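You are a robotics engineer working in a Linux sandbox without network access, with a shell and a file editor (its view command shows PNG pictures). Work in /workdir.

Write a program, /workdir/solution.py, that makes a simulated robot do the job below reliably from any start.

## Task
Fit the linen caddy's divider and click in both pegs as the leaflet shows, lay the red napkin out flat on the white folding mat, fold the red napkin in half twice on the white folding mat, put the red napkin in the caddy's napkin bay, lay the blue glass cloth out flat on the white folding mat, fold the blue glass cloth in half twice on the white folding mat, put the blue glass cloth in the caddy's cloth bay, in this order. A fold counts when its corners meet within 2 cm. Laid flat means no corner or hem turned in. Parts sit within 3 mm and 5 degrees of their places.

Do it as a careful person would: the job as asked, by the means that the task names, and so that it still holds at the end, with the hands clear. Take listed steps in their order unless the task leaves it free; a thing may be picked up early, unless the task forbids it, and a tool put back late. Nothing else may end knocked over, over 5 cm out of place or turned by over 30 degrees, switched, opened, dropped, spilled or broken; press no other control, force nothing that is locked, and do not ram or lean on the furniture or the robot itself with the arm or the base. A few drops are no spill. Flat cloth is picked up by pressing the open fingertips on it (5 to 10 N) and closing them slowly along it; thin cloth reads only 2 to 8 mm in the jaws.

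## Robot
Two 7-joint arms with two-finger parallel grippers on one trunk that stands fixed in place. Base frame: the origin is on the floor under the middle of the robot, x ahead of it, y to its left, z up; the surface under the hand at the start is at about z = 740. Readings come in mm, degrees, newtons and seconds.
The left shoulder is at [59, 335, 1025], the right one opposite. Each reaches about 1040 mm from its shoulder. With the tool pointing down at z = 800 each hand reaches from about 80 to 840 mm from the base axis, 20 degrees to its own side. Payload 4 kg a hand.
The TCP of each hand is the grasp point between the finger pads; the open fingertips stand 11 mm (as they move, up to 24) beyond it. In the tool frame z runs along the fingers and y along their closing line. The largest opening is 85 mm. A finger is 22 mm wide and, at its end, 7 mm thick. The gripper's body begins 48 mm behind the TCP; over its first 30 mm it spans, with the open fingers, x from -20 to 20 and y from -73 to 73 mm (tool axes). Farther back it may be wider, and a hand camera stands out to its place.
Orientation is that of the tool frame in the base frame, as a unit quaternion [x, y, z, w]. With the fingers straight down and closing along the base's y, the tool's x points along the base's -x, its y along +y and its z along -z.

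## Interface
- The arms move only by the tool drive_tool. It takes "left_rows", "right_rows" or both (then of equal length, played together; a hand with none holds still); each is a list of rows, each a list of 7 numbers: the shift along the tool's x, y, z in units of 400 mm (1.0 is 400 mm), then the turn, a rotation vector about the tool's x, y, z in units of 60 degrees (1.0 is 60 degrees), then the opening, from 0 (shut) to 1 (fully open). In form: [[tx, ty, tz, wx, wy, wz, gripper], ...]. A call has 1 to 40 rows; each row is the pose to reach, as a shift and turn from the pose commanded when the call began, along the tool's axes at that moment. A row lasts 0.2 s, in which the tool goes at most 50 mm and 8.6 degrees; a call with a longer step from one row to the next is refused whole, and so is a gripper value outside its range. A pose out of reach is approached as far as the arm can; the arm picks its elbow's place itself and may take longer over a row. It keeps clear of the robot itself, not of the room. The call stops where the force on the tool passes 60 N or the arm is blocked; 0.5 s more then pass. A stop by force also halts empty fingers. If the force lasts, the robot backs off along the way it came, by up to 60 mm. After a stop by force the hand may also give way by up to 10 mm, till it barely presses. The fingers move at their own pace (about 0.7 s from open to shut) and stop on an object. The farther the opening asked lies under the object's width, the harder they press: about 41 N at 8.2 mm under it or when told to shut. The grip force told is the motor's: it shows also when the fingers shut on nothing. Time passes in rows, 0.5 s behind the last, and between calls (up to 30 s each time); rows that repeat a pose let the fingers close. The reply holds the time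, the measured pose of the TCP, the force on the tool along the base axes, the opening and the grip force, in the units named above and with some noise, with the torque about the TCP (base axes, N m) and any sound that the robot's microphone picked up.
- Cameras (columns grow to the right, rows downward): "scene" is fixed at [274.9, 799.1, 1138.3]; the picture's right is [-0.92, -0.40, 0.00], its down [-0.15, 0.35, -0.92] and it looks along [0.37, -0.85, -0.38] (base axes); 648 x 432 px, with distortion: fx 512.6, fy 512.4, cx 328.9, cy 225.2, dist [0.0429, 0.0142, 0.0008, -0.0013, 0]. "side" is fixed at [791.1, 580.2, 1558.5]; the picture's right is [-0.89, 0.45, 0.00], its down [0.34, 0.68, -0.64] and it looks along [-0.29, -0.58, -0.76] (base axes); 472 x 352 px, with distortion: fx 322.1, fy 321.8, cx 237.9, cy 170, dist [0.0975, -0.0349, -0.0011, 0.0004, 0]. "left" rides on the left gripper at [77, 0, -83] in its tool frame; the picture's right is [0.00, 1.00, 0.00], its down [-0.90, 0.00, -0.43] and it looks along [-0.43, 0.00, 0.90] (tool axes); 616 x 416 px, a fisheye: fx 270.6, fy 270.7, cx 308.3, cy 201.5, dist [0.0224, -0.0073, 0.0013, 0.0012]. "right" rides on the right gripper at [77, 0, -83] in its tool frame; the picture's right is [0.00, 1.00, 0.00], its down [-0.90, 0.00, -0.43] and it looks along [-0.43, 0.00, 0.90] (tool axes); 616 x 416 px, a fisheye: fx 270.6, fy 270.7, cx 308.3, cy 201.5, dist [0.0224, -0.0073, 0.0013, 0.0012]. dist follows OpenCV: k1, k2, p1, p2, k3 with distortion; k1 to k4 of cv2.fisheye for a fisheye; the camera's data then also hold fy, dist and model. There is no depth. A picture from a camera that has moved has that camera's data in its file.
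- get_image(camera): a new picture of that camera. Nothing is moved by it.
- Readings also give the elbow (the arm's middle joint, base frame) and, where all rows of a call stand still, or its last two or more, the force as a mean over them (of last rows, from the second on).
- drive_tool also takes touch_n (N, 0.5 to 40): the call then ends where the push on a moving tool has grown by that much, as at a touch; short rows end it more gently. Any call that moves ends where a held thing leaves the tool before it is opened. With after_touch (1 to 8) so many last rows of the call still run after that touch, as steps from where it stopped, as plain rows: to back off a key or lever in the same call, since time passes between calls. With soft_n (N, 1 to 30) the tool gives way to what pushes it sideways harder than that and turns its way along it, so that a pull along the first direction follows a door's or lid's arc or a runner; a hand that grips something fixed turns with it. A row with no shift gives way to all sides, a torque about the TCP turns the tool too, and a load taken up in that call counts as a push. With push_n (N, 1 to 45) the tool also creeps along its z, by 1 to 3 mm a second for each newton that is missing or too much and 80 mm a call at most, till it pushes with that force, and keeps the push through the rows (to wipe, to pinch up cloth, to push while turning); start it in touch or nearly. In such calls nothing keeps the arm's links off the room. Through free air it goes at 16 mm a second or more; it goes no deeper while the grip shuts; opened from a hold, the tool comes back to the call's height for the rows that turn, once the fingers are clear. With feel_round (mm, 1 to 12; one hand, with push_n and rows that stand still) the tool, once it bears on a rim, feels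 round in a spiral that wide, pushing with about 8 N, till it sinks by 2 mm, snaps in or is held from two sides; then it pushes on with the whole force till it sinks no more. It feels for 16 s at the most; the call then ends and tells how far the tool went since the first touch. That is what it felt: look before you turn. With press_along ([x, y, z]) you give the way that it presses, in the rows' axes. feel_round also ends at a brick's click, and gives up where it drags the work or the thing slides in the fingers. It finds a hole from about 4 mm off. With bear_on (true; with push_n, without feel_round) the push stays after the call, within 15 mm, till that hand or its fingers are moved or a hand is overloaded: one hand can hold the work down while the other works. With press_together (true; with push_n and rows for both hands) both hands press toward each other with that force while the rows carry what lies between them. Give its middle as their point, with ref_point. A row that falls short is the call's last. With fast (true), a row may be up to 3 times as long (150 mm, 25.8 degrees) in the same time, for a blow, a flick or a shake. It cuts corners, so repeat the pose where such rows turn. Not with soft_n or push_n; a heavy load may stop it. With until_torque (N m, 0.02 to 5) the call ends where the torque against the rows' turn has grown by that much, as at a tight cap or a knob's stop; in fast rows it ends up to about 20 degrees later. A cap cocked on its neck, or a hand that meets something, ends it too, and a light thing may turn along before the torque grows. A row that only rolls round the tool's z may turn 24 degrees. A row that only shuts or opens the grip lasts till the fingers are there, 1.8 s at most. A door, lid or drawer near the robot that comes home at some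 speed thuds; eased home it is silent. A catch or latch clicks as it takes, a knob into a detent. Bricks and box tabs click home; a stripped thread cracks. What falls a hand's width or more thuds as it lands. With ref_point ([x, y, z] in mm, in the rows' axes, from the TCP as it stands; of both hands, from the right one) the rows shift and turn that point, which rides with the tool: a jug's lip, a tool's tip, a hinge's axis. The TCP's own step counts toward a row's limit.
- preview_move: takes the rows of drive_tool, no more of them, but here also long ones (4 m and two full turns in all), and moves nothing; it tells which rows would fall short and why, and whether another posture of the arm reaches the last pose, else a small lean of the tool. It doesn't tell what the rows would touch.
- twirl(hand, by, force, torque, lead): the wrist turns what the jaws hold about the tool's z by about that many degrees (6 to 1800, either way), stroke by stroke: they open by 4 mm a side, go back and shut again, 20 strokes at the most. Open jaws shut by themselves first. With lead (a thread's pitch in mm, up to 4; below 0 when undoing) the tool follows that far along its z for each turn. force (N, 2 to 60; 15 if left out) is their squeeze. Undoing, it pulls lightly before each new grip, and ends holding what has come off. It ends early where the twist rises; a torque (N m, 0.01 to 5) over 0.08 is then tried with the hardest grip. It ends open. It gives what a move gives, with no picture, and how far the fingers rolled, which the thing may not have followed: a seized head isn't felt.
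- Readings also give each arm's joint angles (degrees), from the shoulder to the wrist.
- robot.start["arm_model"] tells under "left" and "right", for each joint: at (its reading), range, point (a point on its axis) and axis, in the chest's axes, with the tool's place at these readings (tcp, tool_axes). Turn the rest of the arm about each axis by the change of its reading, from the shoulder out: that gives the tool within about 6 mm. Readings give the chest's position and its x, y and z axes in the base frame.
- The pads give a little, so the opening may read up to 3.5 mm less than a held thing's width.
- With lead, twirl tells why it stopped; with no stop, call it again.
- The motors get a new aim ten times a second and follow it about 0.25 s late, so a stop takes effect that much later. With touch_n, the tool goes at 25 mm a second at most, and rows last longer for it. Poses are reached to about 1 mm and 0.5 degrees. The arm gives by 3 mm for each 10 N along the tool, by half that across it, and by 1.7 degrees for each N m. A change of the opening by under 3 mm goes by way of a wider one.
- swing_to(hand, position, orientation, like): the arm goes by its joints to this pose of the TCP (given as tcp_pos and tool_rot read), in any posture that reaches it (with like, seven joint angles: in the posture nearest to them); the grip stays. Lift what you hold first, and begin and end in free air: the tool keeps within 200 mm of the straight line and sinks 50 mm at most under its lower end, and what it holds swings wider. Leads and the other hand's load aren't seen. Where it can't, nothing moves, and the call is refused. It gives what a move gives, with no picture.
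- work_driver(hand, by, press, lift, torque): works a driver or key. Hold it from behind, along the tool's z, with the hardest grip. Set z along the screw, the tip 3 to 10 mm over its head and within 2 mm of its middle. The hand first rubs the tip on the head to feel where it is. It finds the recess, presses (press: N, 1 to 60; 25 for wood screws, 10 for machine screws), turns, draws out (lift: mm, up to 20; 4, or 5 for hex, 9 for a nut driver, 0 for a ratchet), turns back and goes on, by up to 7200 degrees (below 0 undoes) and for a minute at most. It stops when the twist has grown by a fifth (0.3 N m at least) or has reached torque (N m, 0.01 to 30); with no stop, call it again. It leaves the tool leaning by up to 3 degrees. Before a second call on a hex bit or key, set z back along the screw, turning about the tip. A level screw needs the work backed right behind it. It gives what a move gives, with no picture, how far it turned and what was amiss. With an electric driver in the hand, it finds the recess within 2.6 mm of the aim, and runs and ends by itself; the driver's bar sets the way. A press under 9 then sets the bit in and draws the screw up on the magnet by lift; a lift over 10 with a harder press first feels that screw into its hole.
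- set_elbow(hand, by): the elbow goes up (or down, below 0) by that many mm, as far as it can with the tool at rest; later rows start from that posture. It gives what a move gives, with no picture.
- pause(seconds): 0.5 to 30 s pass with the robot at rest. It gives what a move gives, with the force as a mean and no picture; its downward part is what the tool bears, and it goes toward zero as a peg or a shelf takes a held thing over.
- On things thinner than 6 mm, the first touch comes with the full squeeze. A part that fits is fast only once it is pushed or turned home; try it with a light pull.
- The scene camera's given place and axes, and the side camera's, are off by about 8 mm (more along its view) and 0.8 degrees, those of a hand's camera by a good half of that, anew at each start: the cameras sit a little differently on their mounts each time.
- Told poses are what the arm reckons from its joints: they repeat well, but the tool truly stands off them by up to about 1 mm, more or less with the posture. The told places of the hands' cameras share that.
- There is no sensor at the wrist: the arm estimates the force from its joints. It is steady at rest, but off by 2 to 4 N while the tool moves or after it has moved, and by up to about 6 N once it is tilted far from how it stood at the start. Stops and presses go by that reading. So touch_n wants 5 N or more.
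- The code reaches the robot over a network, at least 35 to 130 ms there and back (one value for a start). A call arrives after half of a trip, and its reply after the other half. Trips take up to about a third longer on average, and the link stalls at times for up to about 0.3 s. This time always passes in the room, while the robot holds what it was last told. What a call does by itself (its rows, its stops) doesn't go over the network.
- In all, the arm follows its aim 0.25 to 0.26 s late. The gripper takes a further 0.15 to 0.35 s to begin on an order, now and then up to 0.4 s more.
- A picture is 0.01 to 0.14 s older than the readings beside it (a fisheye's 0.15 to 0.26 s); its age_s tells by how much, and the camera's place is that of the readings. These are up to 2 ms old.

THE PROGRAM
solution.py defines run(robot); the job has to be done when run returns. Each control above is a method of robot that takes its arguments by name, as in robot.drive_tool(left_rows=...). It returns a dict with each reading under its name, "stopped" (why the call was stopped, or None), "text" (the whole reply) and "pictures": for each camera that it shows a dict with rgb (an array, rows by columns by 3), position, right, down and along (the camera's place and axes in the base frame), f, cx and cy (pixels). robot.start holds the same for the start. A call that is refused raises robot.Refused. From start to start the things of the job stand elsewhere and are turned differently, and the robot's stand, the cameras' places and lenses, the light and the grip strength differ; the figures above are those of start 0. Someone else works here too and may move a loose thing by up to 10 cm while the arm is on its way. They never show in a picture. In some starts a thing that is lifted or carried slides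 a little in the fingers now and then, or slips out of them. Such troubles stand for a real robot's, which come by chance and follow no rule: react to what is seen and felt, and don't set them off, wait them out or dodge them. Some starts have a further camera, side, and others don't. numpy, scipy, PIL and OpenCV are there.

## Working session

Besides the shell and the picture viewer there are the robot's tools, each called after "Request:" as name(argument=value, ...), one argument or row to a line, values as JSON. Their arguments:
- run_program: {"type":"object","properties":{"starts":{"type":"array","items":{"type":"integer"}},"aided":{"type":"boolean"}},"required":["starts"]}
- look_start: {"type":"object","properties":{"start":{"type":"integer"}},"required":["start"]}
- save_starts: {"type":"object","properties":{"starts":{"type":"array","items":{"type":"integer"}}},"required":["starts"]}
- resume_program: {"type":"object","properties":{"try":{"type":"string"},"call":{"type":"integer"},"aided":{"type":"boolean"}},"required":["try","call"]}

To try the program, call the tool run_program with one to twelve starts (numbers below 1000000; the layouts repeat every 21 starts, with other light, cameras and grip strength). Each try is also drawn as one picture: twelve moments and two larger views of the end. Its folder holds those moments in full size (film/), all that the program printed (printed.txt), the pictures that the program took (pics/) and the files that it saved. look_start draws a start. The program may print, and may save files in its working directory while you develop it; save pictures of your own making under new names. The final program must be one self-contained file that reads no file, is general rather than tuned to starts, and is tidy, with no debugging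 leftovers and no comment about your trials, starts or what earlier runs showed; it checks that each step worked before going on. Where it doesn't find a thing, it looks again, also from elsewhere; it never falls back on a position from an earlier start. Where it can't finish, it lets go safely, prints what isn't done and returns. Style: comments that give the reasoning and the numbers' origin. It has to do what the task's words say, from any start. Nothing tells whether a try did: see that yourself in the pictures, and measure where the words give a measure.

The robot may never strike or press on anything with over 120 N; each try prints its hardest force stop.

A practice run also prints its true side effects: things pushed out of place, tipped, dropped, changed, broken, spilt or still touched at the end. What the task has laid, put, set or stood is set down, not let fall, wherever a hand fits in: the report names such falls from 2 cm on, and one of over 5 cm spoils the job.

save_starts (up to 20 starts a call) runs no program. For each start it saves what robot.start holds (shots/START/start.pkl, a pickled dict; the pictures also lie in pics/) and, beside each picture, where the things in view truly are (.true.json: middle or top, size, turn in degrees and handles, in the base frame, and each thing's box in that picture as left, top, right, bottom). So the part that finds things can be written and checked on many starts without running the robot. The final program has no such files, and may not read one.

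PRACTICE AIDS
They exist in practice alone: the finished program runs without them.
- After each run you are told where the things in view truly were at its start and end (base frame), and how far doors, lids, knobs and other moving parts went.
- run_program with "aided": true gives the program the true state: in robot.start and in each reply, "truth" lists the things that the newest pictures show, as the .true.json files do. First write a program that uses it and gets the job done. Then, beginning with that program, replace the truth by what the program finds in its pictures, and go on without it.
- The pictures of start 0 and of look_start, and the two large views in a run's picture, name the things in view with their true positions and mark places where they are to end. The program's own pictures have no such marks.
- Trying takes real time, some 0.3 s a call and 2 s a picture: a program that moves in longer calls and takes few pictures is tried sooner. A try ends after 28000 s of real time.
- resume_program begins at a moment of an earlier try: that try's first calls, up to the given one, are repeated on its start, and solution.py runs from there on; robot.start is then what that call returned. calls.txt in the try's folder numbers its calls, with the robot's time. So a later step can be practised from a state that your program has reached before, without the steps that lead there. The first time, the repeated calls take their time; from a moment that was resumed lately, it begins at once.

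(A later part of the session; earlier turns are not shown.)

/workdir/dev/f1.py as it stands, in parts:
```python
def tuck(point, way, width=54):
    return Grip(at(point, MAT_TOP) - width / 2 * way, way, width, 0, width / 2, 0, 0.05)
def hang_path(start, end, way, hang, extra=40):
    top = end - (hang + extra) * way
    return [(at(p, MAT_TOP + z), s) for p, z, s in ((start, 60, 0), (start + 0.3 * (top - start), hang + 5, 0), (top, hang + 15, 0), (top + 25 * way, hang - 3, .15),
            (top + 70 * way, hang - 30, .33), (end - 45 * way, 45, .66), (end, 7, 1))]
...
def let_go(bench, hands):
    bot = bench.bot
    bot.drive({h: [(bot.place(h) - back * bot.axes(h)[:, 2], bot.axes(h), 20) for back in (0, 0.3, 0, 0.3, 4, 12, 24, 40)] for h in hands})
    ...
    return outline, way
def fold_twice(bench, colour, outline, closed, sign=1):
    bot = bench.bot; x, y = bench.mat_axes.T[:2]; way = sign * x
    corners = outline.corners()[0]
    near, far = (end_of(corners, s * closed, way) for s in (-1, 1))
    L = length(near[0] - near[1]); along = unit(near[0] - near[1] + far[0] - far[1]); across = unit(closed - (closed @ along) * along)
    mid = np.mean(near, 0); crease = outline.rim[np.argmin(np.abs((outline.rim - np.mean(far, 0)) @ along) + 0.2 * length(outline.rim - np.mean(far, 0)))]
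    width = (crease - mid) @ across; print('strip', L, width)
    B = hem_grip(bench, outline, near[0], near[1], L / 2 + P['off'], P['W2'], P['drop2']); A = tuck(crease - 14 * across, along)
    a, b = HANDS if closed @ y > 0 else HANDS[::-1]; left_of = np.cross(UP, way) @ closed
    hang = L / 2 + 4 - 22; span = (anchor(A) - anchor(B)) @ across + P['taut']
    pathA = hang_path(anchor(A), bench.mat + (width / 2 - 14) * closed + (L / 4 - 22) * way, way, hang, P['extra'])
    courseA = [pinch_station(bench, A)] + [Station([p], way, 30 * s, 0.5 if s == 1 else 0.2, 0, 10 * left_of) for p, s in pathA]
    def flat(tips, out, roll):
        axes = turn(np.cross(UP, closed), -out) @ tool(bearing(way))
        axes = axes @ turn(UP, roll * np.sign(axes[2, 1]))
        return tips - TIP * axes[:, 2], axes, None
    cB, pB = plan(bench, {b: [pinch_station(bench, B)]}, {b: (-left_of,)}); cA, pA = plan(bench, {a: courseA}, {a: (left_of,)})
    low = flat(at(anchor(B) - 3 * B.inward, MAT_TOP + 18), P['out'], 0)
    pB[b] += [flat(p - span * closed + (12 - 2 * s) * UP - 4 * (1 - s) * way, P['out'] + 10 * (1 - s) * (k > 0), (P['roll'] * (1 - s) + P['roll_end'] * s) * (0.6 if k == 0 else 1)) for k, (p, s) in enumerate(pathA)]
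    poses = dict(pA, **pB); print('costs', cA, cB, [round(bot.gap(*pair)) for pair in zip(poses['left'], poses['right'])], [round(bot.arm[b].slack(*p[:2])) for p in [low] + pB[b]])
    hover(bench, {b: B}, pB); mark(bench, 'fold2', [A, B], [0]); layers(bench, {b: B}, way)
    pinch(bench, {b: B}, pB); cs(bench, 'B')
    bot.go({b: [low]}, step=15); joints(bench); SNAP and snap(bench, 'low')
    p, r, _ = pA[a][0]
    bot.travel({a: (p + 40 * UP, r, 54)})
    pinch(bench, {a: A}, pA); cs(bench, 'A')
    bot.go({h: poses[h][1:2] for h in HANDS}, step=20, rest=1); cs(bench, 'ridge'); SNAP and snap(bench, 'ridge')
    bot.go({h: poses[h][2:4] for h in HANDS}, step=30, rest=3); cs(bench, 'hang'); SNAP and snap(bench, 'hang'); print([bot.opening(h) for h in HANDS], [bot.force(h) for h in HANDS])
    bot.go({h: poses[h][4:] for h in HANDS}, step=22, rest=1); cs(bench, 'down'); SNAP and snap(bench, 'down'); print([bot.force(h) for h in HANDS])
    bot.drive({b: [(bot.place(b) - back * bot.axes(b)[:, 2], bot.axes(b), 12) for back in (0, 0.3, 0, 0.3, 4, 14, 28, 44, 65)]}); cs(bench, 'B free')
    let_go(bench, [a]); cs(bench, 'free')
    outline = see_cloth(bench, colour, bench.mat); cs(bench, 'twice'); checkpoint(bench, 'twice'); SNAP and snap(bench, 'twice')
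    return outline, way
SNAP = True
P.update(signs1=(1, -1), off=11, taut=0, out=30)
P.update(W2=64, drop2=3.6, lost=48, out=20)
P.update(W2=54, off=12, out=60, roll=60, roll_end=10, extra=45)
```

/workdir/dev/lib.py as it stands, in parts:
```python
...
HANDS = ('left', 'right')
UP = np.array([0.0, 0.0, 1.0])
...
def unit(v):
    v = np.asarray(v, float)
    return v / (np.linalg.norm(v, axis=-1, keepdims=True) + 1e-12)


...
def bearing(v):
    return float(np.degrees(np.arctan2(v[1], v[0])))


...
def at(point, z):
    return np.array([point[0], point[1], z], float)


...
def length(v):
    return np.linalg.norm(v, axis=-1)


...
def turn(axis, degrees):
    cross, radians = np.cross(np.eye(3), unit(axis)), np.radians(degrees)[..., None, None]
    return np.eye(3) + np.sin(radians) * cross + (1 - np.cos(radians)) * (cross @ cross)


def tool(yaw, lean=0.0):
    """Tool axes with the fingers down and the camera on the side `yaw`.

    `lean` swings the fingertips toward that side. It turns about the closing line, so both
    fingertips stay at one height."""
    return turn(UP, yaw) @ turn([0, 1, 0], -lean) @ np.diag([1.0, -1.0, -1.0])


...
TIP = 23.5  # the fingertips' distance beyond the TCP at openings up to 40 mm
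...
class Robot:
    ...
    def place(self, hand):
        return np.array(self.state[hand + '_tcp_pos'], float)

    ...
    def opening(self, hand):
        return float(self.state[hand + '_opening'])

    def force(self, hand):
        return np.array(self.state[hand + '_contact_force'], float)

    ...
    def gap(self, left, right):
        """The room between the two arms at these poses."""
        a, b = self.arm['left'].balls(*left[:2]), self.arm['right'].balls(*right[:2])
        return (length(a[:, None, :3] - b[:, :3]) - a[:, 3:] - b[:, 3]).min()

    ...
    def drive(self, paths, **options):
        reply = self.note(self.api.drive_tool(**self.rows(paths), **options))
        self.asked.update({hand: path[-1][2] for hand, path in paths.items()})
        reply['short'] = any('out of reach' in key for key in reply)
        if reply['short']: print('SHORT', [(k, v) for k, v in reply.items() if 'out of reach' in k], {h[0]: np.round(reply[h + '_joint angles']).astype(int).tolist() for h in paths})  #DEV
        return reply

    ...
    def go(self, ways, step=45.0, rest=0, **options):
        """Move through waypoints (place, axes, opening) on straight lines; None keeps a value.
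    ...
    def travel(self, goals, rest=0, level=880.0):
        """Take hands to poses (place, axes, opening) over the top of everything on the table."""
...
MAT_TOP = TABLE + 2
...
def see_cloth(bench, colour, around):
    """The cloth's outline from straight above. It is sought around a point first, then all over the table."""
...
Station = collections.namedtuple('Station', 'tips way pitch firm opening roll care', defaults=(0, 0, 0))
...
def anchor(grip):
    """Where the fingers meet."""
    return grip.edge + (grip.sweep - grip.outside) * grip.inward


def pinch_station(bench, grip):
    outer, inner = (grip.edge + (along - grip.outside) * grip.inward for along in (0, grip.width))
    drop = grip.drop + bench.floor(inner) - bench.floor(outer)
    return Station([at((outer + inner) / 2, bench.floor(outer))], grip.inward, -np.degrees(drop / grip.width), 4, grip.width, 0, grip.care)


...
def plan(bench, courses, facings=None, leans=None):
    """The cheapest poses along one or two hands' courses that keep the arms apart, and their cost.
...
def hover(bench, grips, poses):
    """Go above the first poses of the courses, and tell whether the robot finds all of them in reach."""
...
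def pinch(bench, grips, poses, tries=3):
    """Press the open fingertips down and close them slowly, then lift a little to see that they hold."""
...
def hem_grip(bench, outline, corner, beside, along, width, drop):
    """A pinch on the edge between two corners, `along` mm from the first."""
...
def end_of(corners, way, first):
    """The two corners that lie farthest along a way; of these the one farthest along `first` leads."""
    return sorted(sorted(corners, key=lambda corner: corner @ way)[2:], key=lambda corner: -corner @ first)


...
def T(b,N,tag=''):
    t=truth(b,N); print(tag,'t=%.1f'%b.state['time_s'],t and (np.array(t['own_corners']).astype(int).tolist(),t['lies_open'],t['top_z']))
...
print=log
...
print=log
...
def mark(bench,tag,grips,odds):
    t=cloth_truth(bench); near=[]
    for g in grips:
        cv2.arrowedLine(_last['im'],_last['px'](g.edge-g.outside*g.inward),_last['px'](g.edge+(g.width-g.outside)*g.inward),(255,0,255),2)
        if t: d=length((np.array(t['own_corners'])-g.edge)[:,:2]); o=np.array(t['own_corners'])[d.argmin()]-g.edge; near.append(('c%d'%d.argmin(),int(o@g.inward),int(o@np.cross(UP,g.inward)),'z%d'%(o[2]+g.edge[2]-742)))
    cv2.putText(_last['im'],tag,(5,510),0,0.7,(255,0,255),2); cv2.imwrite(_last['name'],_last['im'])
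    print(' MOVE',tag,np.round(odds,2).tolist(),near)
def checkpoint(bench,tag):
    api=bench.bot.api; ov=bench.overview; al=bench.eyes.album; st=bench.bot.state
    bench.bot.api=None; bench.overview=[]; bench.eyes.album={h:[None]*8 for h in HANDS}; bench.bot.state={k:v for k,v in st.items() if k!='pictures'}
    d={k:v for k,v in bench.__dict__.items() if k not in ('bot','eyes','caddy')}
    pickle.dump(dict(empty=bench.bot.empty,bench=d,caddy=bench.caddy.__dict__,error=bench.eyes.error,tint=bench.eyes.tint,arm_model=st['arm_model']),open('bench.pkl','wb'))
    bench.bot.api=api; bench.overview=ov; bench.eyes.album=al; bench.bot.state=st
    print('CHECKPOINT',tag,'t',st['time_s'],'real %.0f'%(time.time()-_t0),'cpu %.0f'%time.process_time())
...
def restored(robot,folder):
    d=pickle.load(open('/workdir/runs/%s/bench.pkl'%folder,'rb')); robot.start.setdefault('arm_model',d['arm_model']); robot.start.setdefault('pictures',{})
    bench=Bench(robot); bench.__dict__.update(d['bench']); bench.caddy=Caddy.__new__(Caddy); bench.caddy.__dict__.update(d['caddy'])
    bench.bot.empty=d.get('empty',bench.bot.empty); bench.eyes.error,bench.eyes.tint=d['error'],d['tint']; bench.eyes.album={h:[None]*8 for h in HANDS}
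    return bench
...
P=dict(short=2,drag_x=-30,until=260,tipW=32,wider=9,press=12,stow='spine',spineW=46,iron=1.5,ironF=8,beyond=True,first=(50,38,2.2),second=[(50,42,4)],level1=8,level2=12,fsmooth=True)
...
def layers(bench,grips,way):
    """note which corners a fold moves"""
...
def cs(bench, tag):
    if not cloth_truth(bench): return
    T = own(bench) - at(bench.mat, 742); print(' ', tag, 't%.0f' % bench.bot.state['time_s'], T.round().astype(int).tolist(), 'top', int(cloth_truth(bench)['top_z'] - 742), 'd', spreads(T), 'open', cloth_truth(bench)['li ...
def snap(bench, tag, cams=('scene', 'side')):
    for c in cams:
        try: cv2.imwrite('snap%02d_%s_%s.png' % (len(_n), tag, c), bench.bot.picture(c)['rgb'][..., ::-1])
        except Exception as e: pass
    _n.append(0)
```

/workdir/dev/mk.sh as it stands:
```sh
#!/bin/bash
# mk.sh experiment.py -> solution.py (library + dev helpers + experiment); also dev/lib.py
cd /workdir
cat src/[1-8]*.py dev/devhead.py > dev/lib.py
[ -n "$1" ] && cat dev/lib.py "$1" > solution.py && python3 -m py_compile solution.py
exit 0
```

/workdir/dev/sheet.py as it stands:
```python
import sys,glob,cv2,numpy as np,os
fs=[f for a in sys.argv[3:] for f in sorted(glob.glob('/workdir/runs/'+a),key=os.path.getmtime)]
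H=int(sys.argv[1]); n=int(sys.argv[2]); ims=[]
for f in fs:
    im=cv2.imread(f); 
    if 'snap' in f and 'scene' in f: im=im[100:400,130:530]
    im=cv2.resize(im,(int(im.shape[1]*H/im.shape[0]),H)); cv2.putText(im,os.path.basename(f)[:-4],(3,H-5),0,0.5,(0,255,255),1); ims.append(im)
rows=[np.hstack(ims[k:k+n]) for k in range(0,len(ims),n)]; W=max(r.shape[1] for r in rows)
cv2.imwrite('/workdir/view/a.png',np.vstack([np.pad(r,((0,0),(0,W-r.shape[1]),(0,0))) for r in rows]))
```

Request:
resume_program(
  try="056_start1504",
  call=86,
  aided=true,
)

```text
start 1504: the program ran to its end; ended at 269 s after 30 calls; force stops 0; side effects: none; picture: runs/058_start1504/film.png
truly, at the start (base frame, mm): caddy divider middle [687.0, -114.0, 779.0], turned -94.0 degrees; red marker peg middle [701.0, -278.0, 754.0], turned -161.0 degrees; blue marker peg middle [741.0, -220.0, 754.0], turned 173.0 degrees; red napkin middle [398.0, -428.0, 759.0], its own corners [[420.0, -440.0, 741.0], [323.0, -348.0, 741.0], [317.0, -392.0, 741.0], [392.0, -476.0, 741.0]], 25% lying open; white folding mat top [448.0, -135.0, 742.0], turned 90.0 degrees; caddy's napkin bay top [389.0, 153.0, 744.0], turned 90.0 degrees; blue glass cloth middle [541.0, -562.0, 762.0], its own corners [[471.0, -561.0, 743.0], [511.0, -624.0, 741.0], [593.0, -614.0, 741.0], [527.0, -540.0, 741.0]], 23% lying open; caddy's cloth bay top [585.0, 153.0, 744.0], turned 90.0 degrees; linen caddy middle [487.0, 166.0, 760.0], turned 0.0 degrees; parts holder middle [670.0, -112.0, 754.0], turned -94.0 degrees
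truly, at the end (base frame, mm): caddy divider middle [687.0, -114.0, 779.0], turned -94.0 degrees; red marker peg middle [701.0, -278.0, 754.0], turned -161.0 degrees; blue marker peg middle [741.0, -220.0, 754.0], turned 173.0 degrees; red napkin middle [398.0, -428.0, 759.0], its own corners [[420.0, -440.0, 741.0], [322.0, -348.0, 741.0], [317.0, -392.0, 741.0], [392.0, -476.0, 741.0]], 26% lying open; white folding mat top [448.0, -135.0, 742.0], turned 90.0 degrees; caddy's napkin bay top [389.0, 153.0, 744.0], turned 90.0 degrees; blue glass cloth middle [453.0, -129.0, 753.0], its own corners [[370.0, -207.0, 743.0], [438.0, -204.0, 743.0], [406.0, -209.0, 743.0], [378.0, -192.0, 746.0]], 26% lying open; caddy's cloth bay top [585.0, 153.0, 744.0], turned 90.0 degrees; brown mailer right inner wall middle [412.0, 552.0, 741.0], turned to 0.0 degrees (shut 90.0, open 0.0); test strip case middle [514.0, 445.0, 748.0], turned 5.0 degrees; brown mailer right wall top middle [412.0, 589.0, 741.0], turned to 0.0 degrees (shut 90.0, open 0.0); descaler carton middle [389.0, 440.0, 749.0], turned -4.0 degrees; brown mailer right outer wall middle [412.0, 627.0, 741.0], turned to -0.0 degrees (shut 90.0, open 0.0); brown mailer right back ear middle [499.0, 641.0, 741.0], turned to 0.0 degrees (shut 90.0, open 0.0); brown mailer right lid wing middle [587.0, 648.0, 741.0], turned to 0.0 degrees (shut 90.0, open 0.0); brown mailer right front ear middle [325.0, 641.0, 741.0], turned to -0.0 degrees (shut 90.0, open 0.0)
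truly, parts that move: brown mailer right inner wall turns from 90 (shut) to 0 (open) degrees: 0 at the start, 0 to 0 on the way, 0 at the end; brown mailer right wall top turns from 90 (shut) to 0 (open) degrees: 0 at the start, 0 to 0 on the way, 0 at the end; brown mailer right outer wall turns from 90 (shut) to 0 (open) degrees: -0 at the start, -0 to -0 on the way, -0 at the end; brown mailer right back ear turns from 90 (shut) to 0 (open) degrees: 0 at the start, 0 to 0 on the way, 0 at the end; brown mailer right lid wing turns from 90 (shut) to 0 (open) degrees: 0 at the start, 0 to 0 on the way, 0 at the end; brown mailer right front ear turns from 90 (shut) to 0 (open) degrees: -0 at the start, -0 to -0 on the way, -0 at the end
```

```bash
cd /workdir; cat runs/058*/log.txt; python3 dev/sheet.py 380 4 '058*/look*.jpg' '058*/snap*scene.png' '058*/snap*down_side.png'
```

```text
LOOK 1 blue area 0.50 box [289.4 154.3] whole True
  TRUTH  t=224 [[-143, -77, 2], [135, -72, 3], [140, -74, 1], [-138, -66, 1]] open 0.5 top 21 d [279, 5, 279, 12, 284, 274]
strip 280.51739042831264 136.94870816050158
costs 8.329253087177529 0.8477323297270658 [48, 73, 78, 78, 77, 75, 72, 70] [127, 14, 137, 67, 34, 62, 101, 133, 137]
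   q hover {'l': [-57, 24, -42, 101, 20, 52, -12], 'r': [10, 33, -9, 116, 2, 30, -19]}
 MOVE fold2 [0] [('c3', -123, -118, 'z1'), ('c3', 12, 124, 'z1')]
  pinched [('r', 'W54', 'lean0', 2.8)]  r:c3[-115, 38, -13]
  B t235 [[-126, -83, 3], [128, -73, 9], [131, -75, 6], [-128, -69, 1]] top 38 d [254, 4, 259, 14, 257, 256] open 0.44
   q  {'l': [-57, 24, -42, 101, 20, 52, -12], 'r': [-54, 78, -52, 113, -5, 30, 28]}
  pinched [('l', 'W54', 'lean-3', 2.5)]  l:c1[-112, 117, -19]
  A t250 [[-137, -58, 4], [130, -53, 3], [134, -61, 1], [-131, -53, 3]] top 33 d [267, 9, 265, 7, 271, 261] open 0.42
  ridge t252 [[-89, -88, 3], [106, -54, 5], [113, -62, 2], [-86, -75, 2]] top 95 d [197, 11, 199, 13, 203, 193] open 0.34
  hang t254 [[-124, -86, 31], [-78, -77, 69], [-76, -78, 53], [-107, -59, 34]] top 179 d [60, 16, 41, 32, 53, 48] open 0.13
[2.5, 2.5] [array([1.3, 1. , 0.6]), array([ 2.1,  1.3, -1.4])]
  down t258 [[-78, -71, 1], [-10, -69, 1], [-42, -74, 1], [-70, -57, 4]] top 38 d [68, 32, 32, 16, 36, 61] open 0.25
[array([ 1.7, -0.6,  1.4]), array([-2.2,  0.1, -2.2])]
  B free t261 [[-78, -71, 1], [-10, -69, 1], [-42, -74, 1], [-70, -56, 4]] top 37 d [68, 32, 33, 17, 36, 61] open 0.25
  free t264 [[-78, -72, 1], [-10, -69, 1], [-42, -74, 1], [-70, -57, 4]] top 36 d [68, 32, 32, 17, 36, 61] open 0.26
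LOOK 2 blue area 0.27 box [165.  149.6] whole True
  TRUTH  t=268 [[-78, -71, 1], [-10, -68, 1], [-42, -73, 1], [-70, -56, 4]] open 0.26 top 36 d [68, 32, 32, 17, 36, 61]
  twice t268 [[-78, -72, 1], [-10, -69, 1], [-42, -74, 1], [-70, -57, 4]] top 36 d [68, 32, 32, 17, 36, 61] open 0.26
CHECKPOINT twice t 268.2 real 144 cpu 2
```

View /workdir/view/a.png

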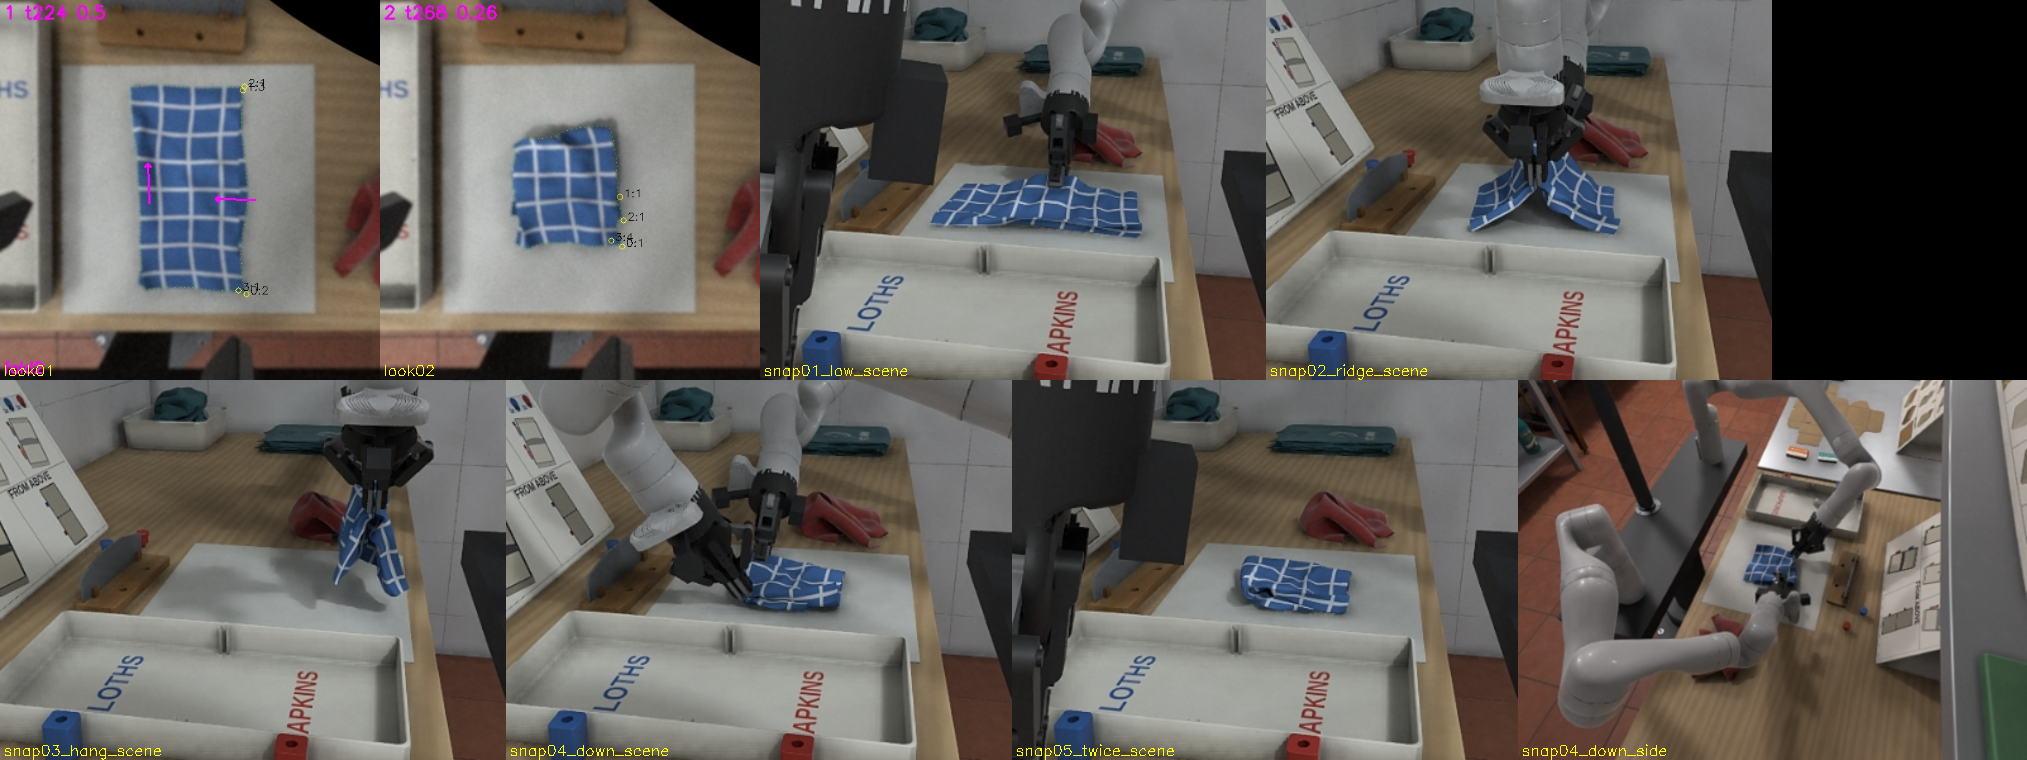

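```bash
cd /workdir; python3 - <<'EOF'
s=open('dev/f1.py').read()
a=s.index('def fold_twice'); b=s.index('SNAP = True')
new='''def fold_twice(bench, colour, outline, closed, sign=1):
    bot = bench.bot; x, y = bench.mat_axes.T[:2]; way = sign * x
    corners = outline.corners()[0]
    near, far = (end_of(corners, s * closed, way) for s in (-1, 1))
    L = length(near[0] - near[1]); along = unit(near[0] - near[1] + far[0] - far[1]); across = unit(closed - (closed @ along) * along)
    mid = np.mean(near, 0); crease = outline.rim[np.argmin(np.abs((outline.rim - np.mean(far, 0)) @ along) + 0.2 * length(outline.rim - np.mean(far, 0)))]
    width = (crease - mid) @ across; print('strip', L, width)
    B = hem_grip(bench, outline, near[0], near[1], L / 2, P['W2'], P['drop2']); A = tuck(crease - 14 * across, along)
    a, b = HANDS if closed @ y > 0 else HANDS[::-1]; left_of = np.cross(UP, way) @ closed
    C = tuck(B.edge + P['inside'] * B.inward, along, P['W3'])
    hang = L / 2 + 4 - 22; span = (anchor(A) - anchor(C)) @ across + P['taut']
    pathA = hang_path(anchor(A), bench.mat + (width / 2 - 14) * closed + (L / 4 - 22) * way, way, hang, P['extra'])
    courseA = [pinch_station(bench, A)] + [Station([p], way, 30 * s, 0.5 if s == 1 else 0.2, 0, 10 * left_of) for p, s in pathA]
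    courseC = [Station([at(anchor(C), MAT_TOP + P['grip_z'])], along, 0, 4, P['W3'], -10 * left_of)] + [Station([p - span * closed], way, 30 * s, 0.5 if s == 1 else 0.2, 0, -10 * left_of) for p, s in pathA]
    def flat(tips, out):
        axes = turn(np.cross(UP, across), -out) @ tool(bearing(along))
        return tips - TIP * axes[:, 2], axes, None
    cB, pB = plan(bench, {b: [pinch_station(bench, B)]}, {b: (-left_of,)}); cA, poses = plan(bench, {a: courseA, b: courseC}, {a: (left_of,), b: (-left_of,)}, {a: 0, b: 0})
    print('costs', cA, cB, [round(bot.gap(*pair)) for pair in zip(poses['left'], poses['right'])])
    hover(bench, {b: B}, pB); mark(bench, 'fold2', [A, B, C], [0]); layers(bench, {b: B}, way)
    pinch(bench, {b: B}, pB); cs(bench, 'B')
    bot.go({b: [flat(at(anchor(B) - 3 * B.inward, MAT_TOP + 18), P['out'])]}, step=15)
    p, r, _ = poses[a][0]
    bot.travel({a: (p + 40 * UP, r, 54)})
    pinch(bench, {a: A}, poses); cs(bench, 'A')
    axes = poses[a][1][1]
    bot.go({a: [(at(anchor(A), MAT_TOP + P['arch'] - 17) - TIP * axes[:, 2], axes, None)], b: [flat(at(anchor(B) - 6 * B.inward, MAT_TOP + P['arch']), P['out'] + 10)]}, step=10, rest=1); cs(bench, 'ridge'); SNAP and snap(bench, 'ridge')
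    bot.drive({b: [(bot.place(b) - back * bot.axes(b)[:, 2], bot.axes(b), 12) for back in (0, 0.3, 0, 0.3, 4, 14, 28, 44, 65)]}); cs(bench, 'B free'); SNAP and snap(bench, 'free')
    p, r, _ = poses[b][0]
    bot.go({b: [(bot.place(b) + 50 * UP, None, None), (p + 70 * UP - 15 * across, r, P['W3'])]}, rest=1); SNAP and snap(bench, 'over', ('scene', b))
    bot.go({b: [(p + 40 * UP, r, P['W3']), (p, r, P['W3'])]}, step=20, rest=1)
    bot.drive({b: [(p + 0.3 * (k % 2) * UP, r, P['W3'] * (1 - s)) for k, s in enumerate(np.r_[np.linspace(0, 1, 8), 1, 1, 1])]}); cs(bench, 'C %.1f' % bot.opening(b)); SNAP and snap(bench, 'C')
    bot.go({h: poses[h][1:4] for h in HANDS}, step=30, rest=3); cs(bench, 'hang'); SNAP and snap(bench, 'hang'); print([bot.opening(h) for h in HANDS], [bot.force(h) for h in HANDS])
    bot.go({h: poses[h][4:] for h in HANDS}, step=22, rest=1); cs(bench, 'down'); SNAP and snap(bench, 'down')
    let_go(bench, HANDS); cs(bench, 'free')
    outline = see_cloth(bench, colour, bench.mat); cs(bench, 'twice'); checkpoint(bench, 'twice'); SNAP and snap(bench, 'twice')
    return outline, way
'''
open('dev/f1.py','w').write(s[:a]+new+s[b:]+'P.update(W3=70, inside=22, grip_z=16, arch=42)\n')
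EOF
cat dev/f1.py - > dev/e48.py <<'EOF'
def run(robot):
    bench = restored(robot, '050_start1504'); bench.colour = 'blue'
    outline, second = fold_twice(bench, 'blue', see_cloth(bench, 'blue', bench.mat), bench.mat_axes[:, 1])
EOF
dev/mk.sh dev/e48.py
```

```text
(no output)
```

Request:
resume_program(
  try="056_start1504",
  call=86,
  aided=true,
)

```text
start 1504: the program ran to its end; ended at 309 s after 37 calls; force stops 0; side effects: none; picture: runs/059_start1504/film.png
truly, at the start (base frame, mm): caddy divider middle [687.0, -114.0, 779.0], turned -94.0 degrees; red marker peg middle [701.0, -278.0, 754.0], turned -161.0 degrees; blue marker peg middle [741.0, -220.0, 754.0], turned 173.0 degrees; red napkin middle [398.0, -428.0, 759.0], its own corners [[420.0, -440.0, 741.0], [323.0, -348.0, 741.0], [317.0, -392.0, 741.0], [392.0, -476.0, 741.0]], 25% lying open; white folding mat top [448.0, -135.0, 742.0], turned 90.0 degrees; caddy's napkin bay top [389.0, 153.0, 744.0], turned 90.0 degrees; blue glass cloth middle [541.0, -562.0, 762.0], its own corners [[471.0, -561.0, 743.0], [511.0, -624.0, 741.0], [593.0, -614.0, 741.0], [527.0, -540.0, 741.0]], 23% lying open; caddy's cloth bay top [585.0, 153.0, 744.0], turned 90.0 degrees; linen caddy middle [487.0, 166.0, 760.0], turned 0.0 degrees; parts holder middle [670.0, -112.0, 754.0], turned -94.0 degrees
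truly, at the end (base frame, mm): caddy divider middle [687.0, -114.0, 779.0], turned -94.0 degrees; red marker peg middle [701.0, -278.0, 754.0], turned -161.0 degrees; blue marker peg middle [741.0, -220.0, 754.0], turned 173.0 degrees; red napkin middle [398.0, -428.0, 759.0], its own corners [[420.0, -440.0, 741.0], [322.0, -348.0, 741.0], [317.0, -392.0, 741.0], [392.0, -476.0, 741.0]], 26% lying open; white folding mat top [448.0, -135.0, 742.0], turned 90.0 degrees; caddy's napkin bay top [389.0, 153.0, 744.0], turned 90.0 degrees; blue glass cloth middle [447.0, -128.0, 751.0], its own corners [[413.0, -235.0, 743.0], [402.0, -201.0, 744.0], [373.0, -194.0, 745.0], [384.0, -201.0, 750.0]], 28% lying open; caddy's cloth bay top [585.0, 153.0, 744.0], turned 90.0 degrees; brown mailer right inner wall middle [412.0, 552.0, 741.0], turned to 0.0 degrees (shut 90.0, open 0.0); test strip case middle [514.0, 445.0, 748.0], turned 5.0 degrees; brown mailer right wall top middle [412.0, 589.0, 741.0], turned to 0.0 degrees (shut 90.0, open 0.0); descaler carton middle [389.0, 440.0, 749.0], turned -4.0 degrees; brown mailer right outer wall middle [412.0, 627.0, 741.0], turned to -0.0 degrees (shut 90.0, open 0.0); brown mailer right back ear middle [499.0, 641.0, 741.0], turned to 0.0 degrees (shut 90.0, open 0.0); brown mailer right lid wing middle [587.0, 648.0, 741.0], turned to 0.0 degrees (shut 90.0, open 0.0); brown mailer right front ear middle [325.0, 641.0, 741.0], turned to -0.0 degrees (shut 90.0, open 0.0)
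truly, parts that move: brown mailer right inner wall turns from 90 (shut) to 0 (open) degrees: 0 at the start, 0 to 0 on the way, 0 at the end; brown mailer right wall top turns from 90 (shut) to 0 (open) degrees: 0 at the start, 0 to 0 on the way, 0 at the end; brown mailer right outer wall turns from 90 (shut) to 0 (open) degrees: -0 at the start, -0 to -0 on the way, -0 at the end; brown mailer right back ear turns from 90 (shut) to 0 (open) degrees: 0 at the start, 0 to 0 on the way, 0 at the end; brown mailer right lid wing turns from 90 (shut) to 0 (open) degrees: 0 at the start, 0 to 0 on the way, 0 at the end; brown mailer right front ear turns from 90 (shut) to 0 (open) degrees: -0 at the start, -0 to -0 on the way, -0 at the end
```

```bash
cd /workdir; cat runs/059*/log.txt; python3 dev/sheet.py 380 4 '059*/look*.jpg' '059*/snap*scene.png' '059*/snap*right.png'
```

```text
LOOK 1 blue area 0.50 box [289.4 154.3] whole True
  TRUTH  t=224 [[-143, -77, 2], [135, -72, 3], [140, -74, 1], [-138, -66, 1]] open 0.5 top 21 d [279, 5, 279, 12, 284, 274]
strip 280.51739042831264 136.94870816050158
costs 11.5084564048477 0.7676008908000955 [47, 83, 91, 91, 91, 83, 83, 67]
   q hover {'l': [-57, 24, -42, 101, 20, 52, -12], 'r': [9, 34, -9, 114, 3, 32, -19]}
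 MOVE fold2 [0] [('c3', -123, -118, 'z1'), ('c3', 12, 136, 'z1'), ('c3', -102, -4, 'z1')]
  pinched [('r', 'W54', 'lean0', 7.1)]  r:c0[-111, 55, -12]
  B t236 [[-112, -86, 1], [118, -74, 3], [128, -75, 1], [-120, -73, 1]] top 36 d [230, 10, 248, 15, 240, 238] open 0.44
  pinched [('l', 'W54', 'lean0', 1.9)]  l:c1[-118, 108, -12]
  A t256 [[-119, -73, 2], [122, -60, 3], [127, -68, 1], [-117, -65, 1]] top 47 d [241, 9, 244, 8, 246, 239] open 0.39
  ridge t257 [[-119, -74, 2], [117, -61, 3], [120, -67, 1], [-113, -66, 2]] top 50 d [236, 7, 233, 10, 239, 230] open 0.39
  B free t260 [[-118, -74, 4], [113, -60, 3], [120, -67, 1], [-112, -66, 3]] top 51 d [231, 10, 232, 10, 238, 225] open 0.39
  C 2.5 t294 [[-84, -91, 1], [85, -74, 1], [112, -71, 1], [-107, -67, 5]] top 50 d [169, 27, 219, 33, 197, 192] open 0.39
  hang t297 [[-106, -81, 53], [-103, -64, 45], [-97, -59, 17], [-116, -61, 27]] top 171 d [19, 29, 21, 34, 43, 22] open 0.13
[1.9, 2.5] [array([ 2. ,  0.7, -0.3]), array([ 0.3,  1.1, -1.8])]
  down t301 [[-35, -99, 1], [-46, -66, 1], [-74, -59, 4], [-64, -66, 8]] top 38 d [34, 29, 12, 44, 55, 19] open 0.26
  free t304 [[-35, -100, 1], [-46, -66, 2], [-75, -59, 3], [-64, -66, 8]] top 32 d [35, 29, 13, 45, 57, 18] open 0.28
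LOOK 2 blue area 0.28 box [155.8 186.5] whole True
  TRUTH  t=309 [[-35, -99, 1], [-46, -65, 2], [-75, -58, 3], [-64, -65, 8]] open 0.28 top 32 d [35, 29, 13, 45, 57, 18]
  twice t309 [[-35, -100, 1], [-46, -66, 2], [-75, -59, 3], [-64, -66, 8]] top 32 d [35, 29, 13, 45, 57, 18] open 0.28
CHECKPOINT twice t 308.6 real 248 cpu 2
```

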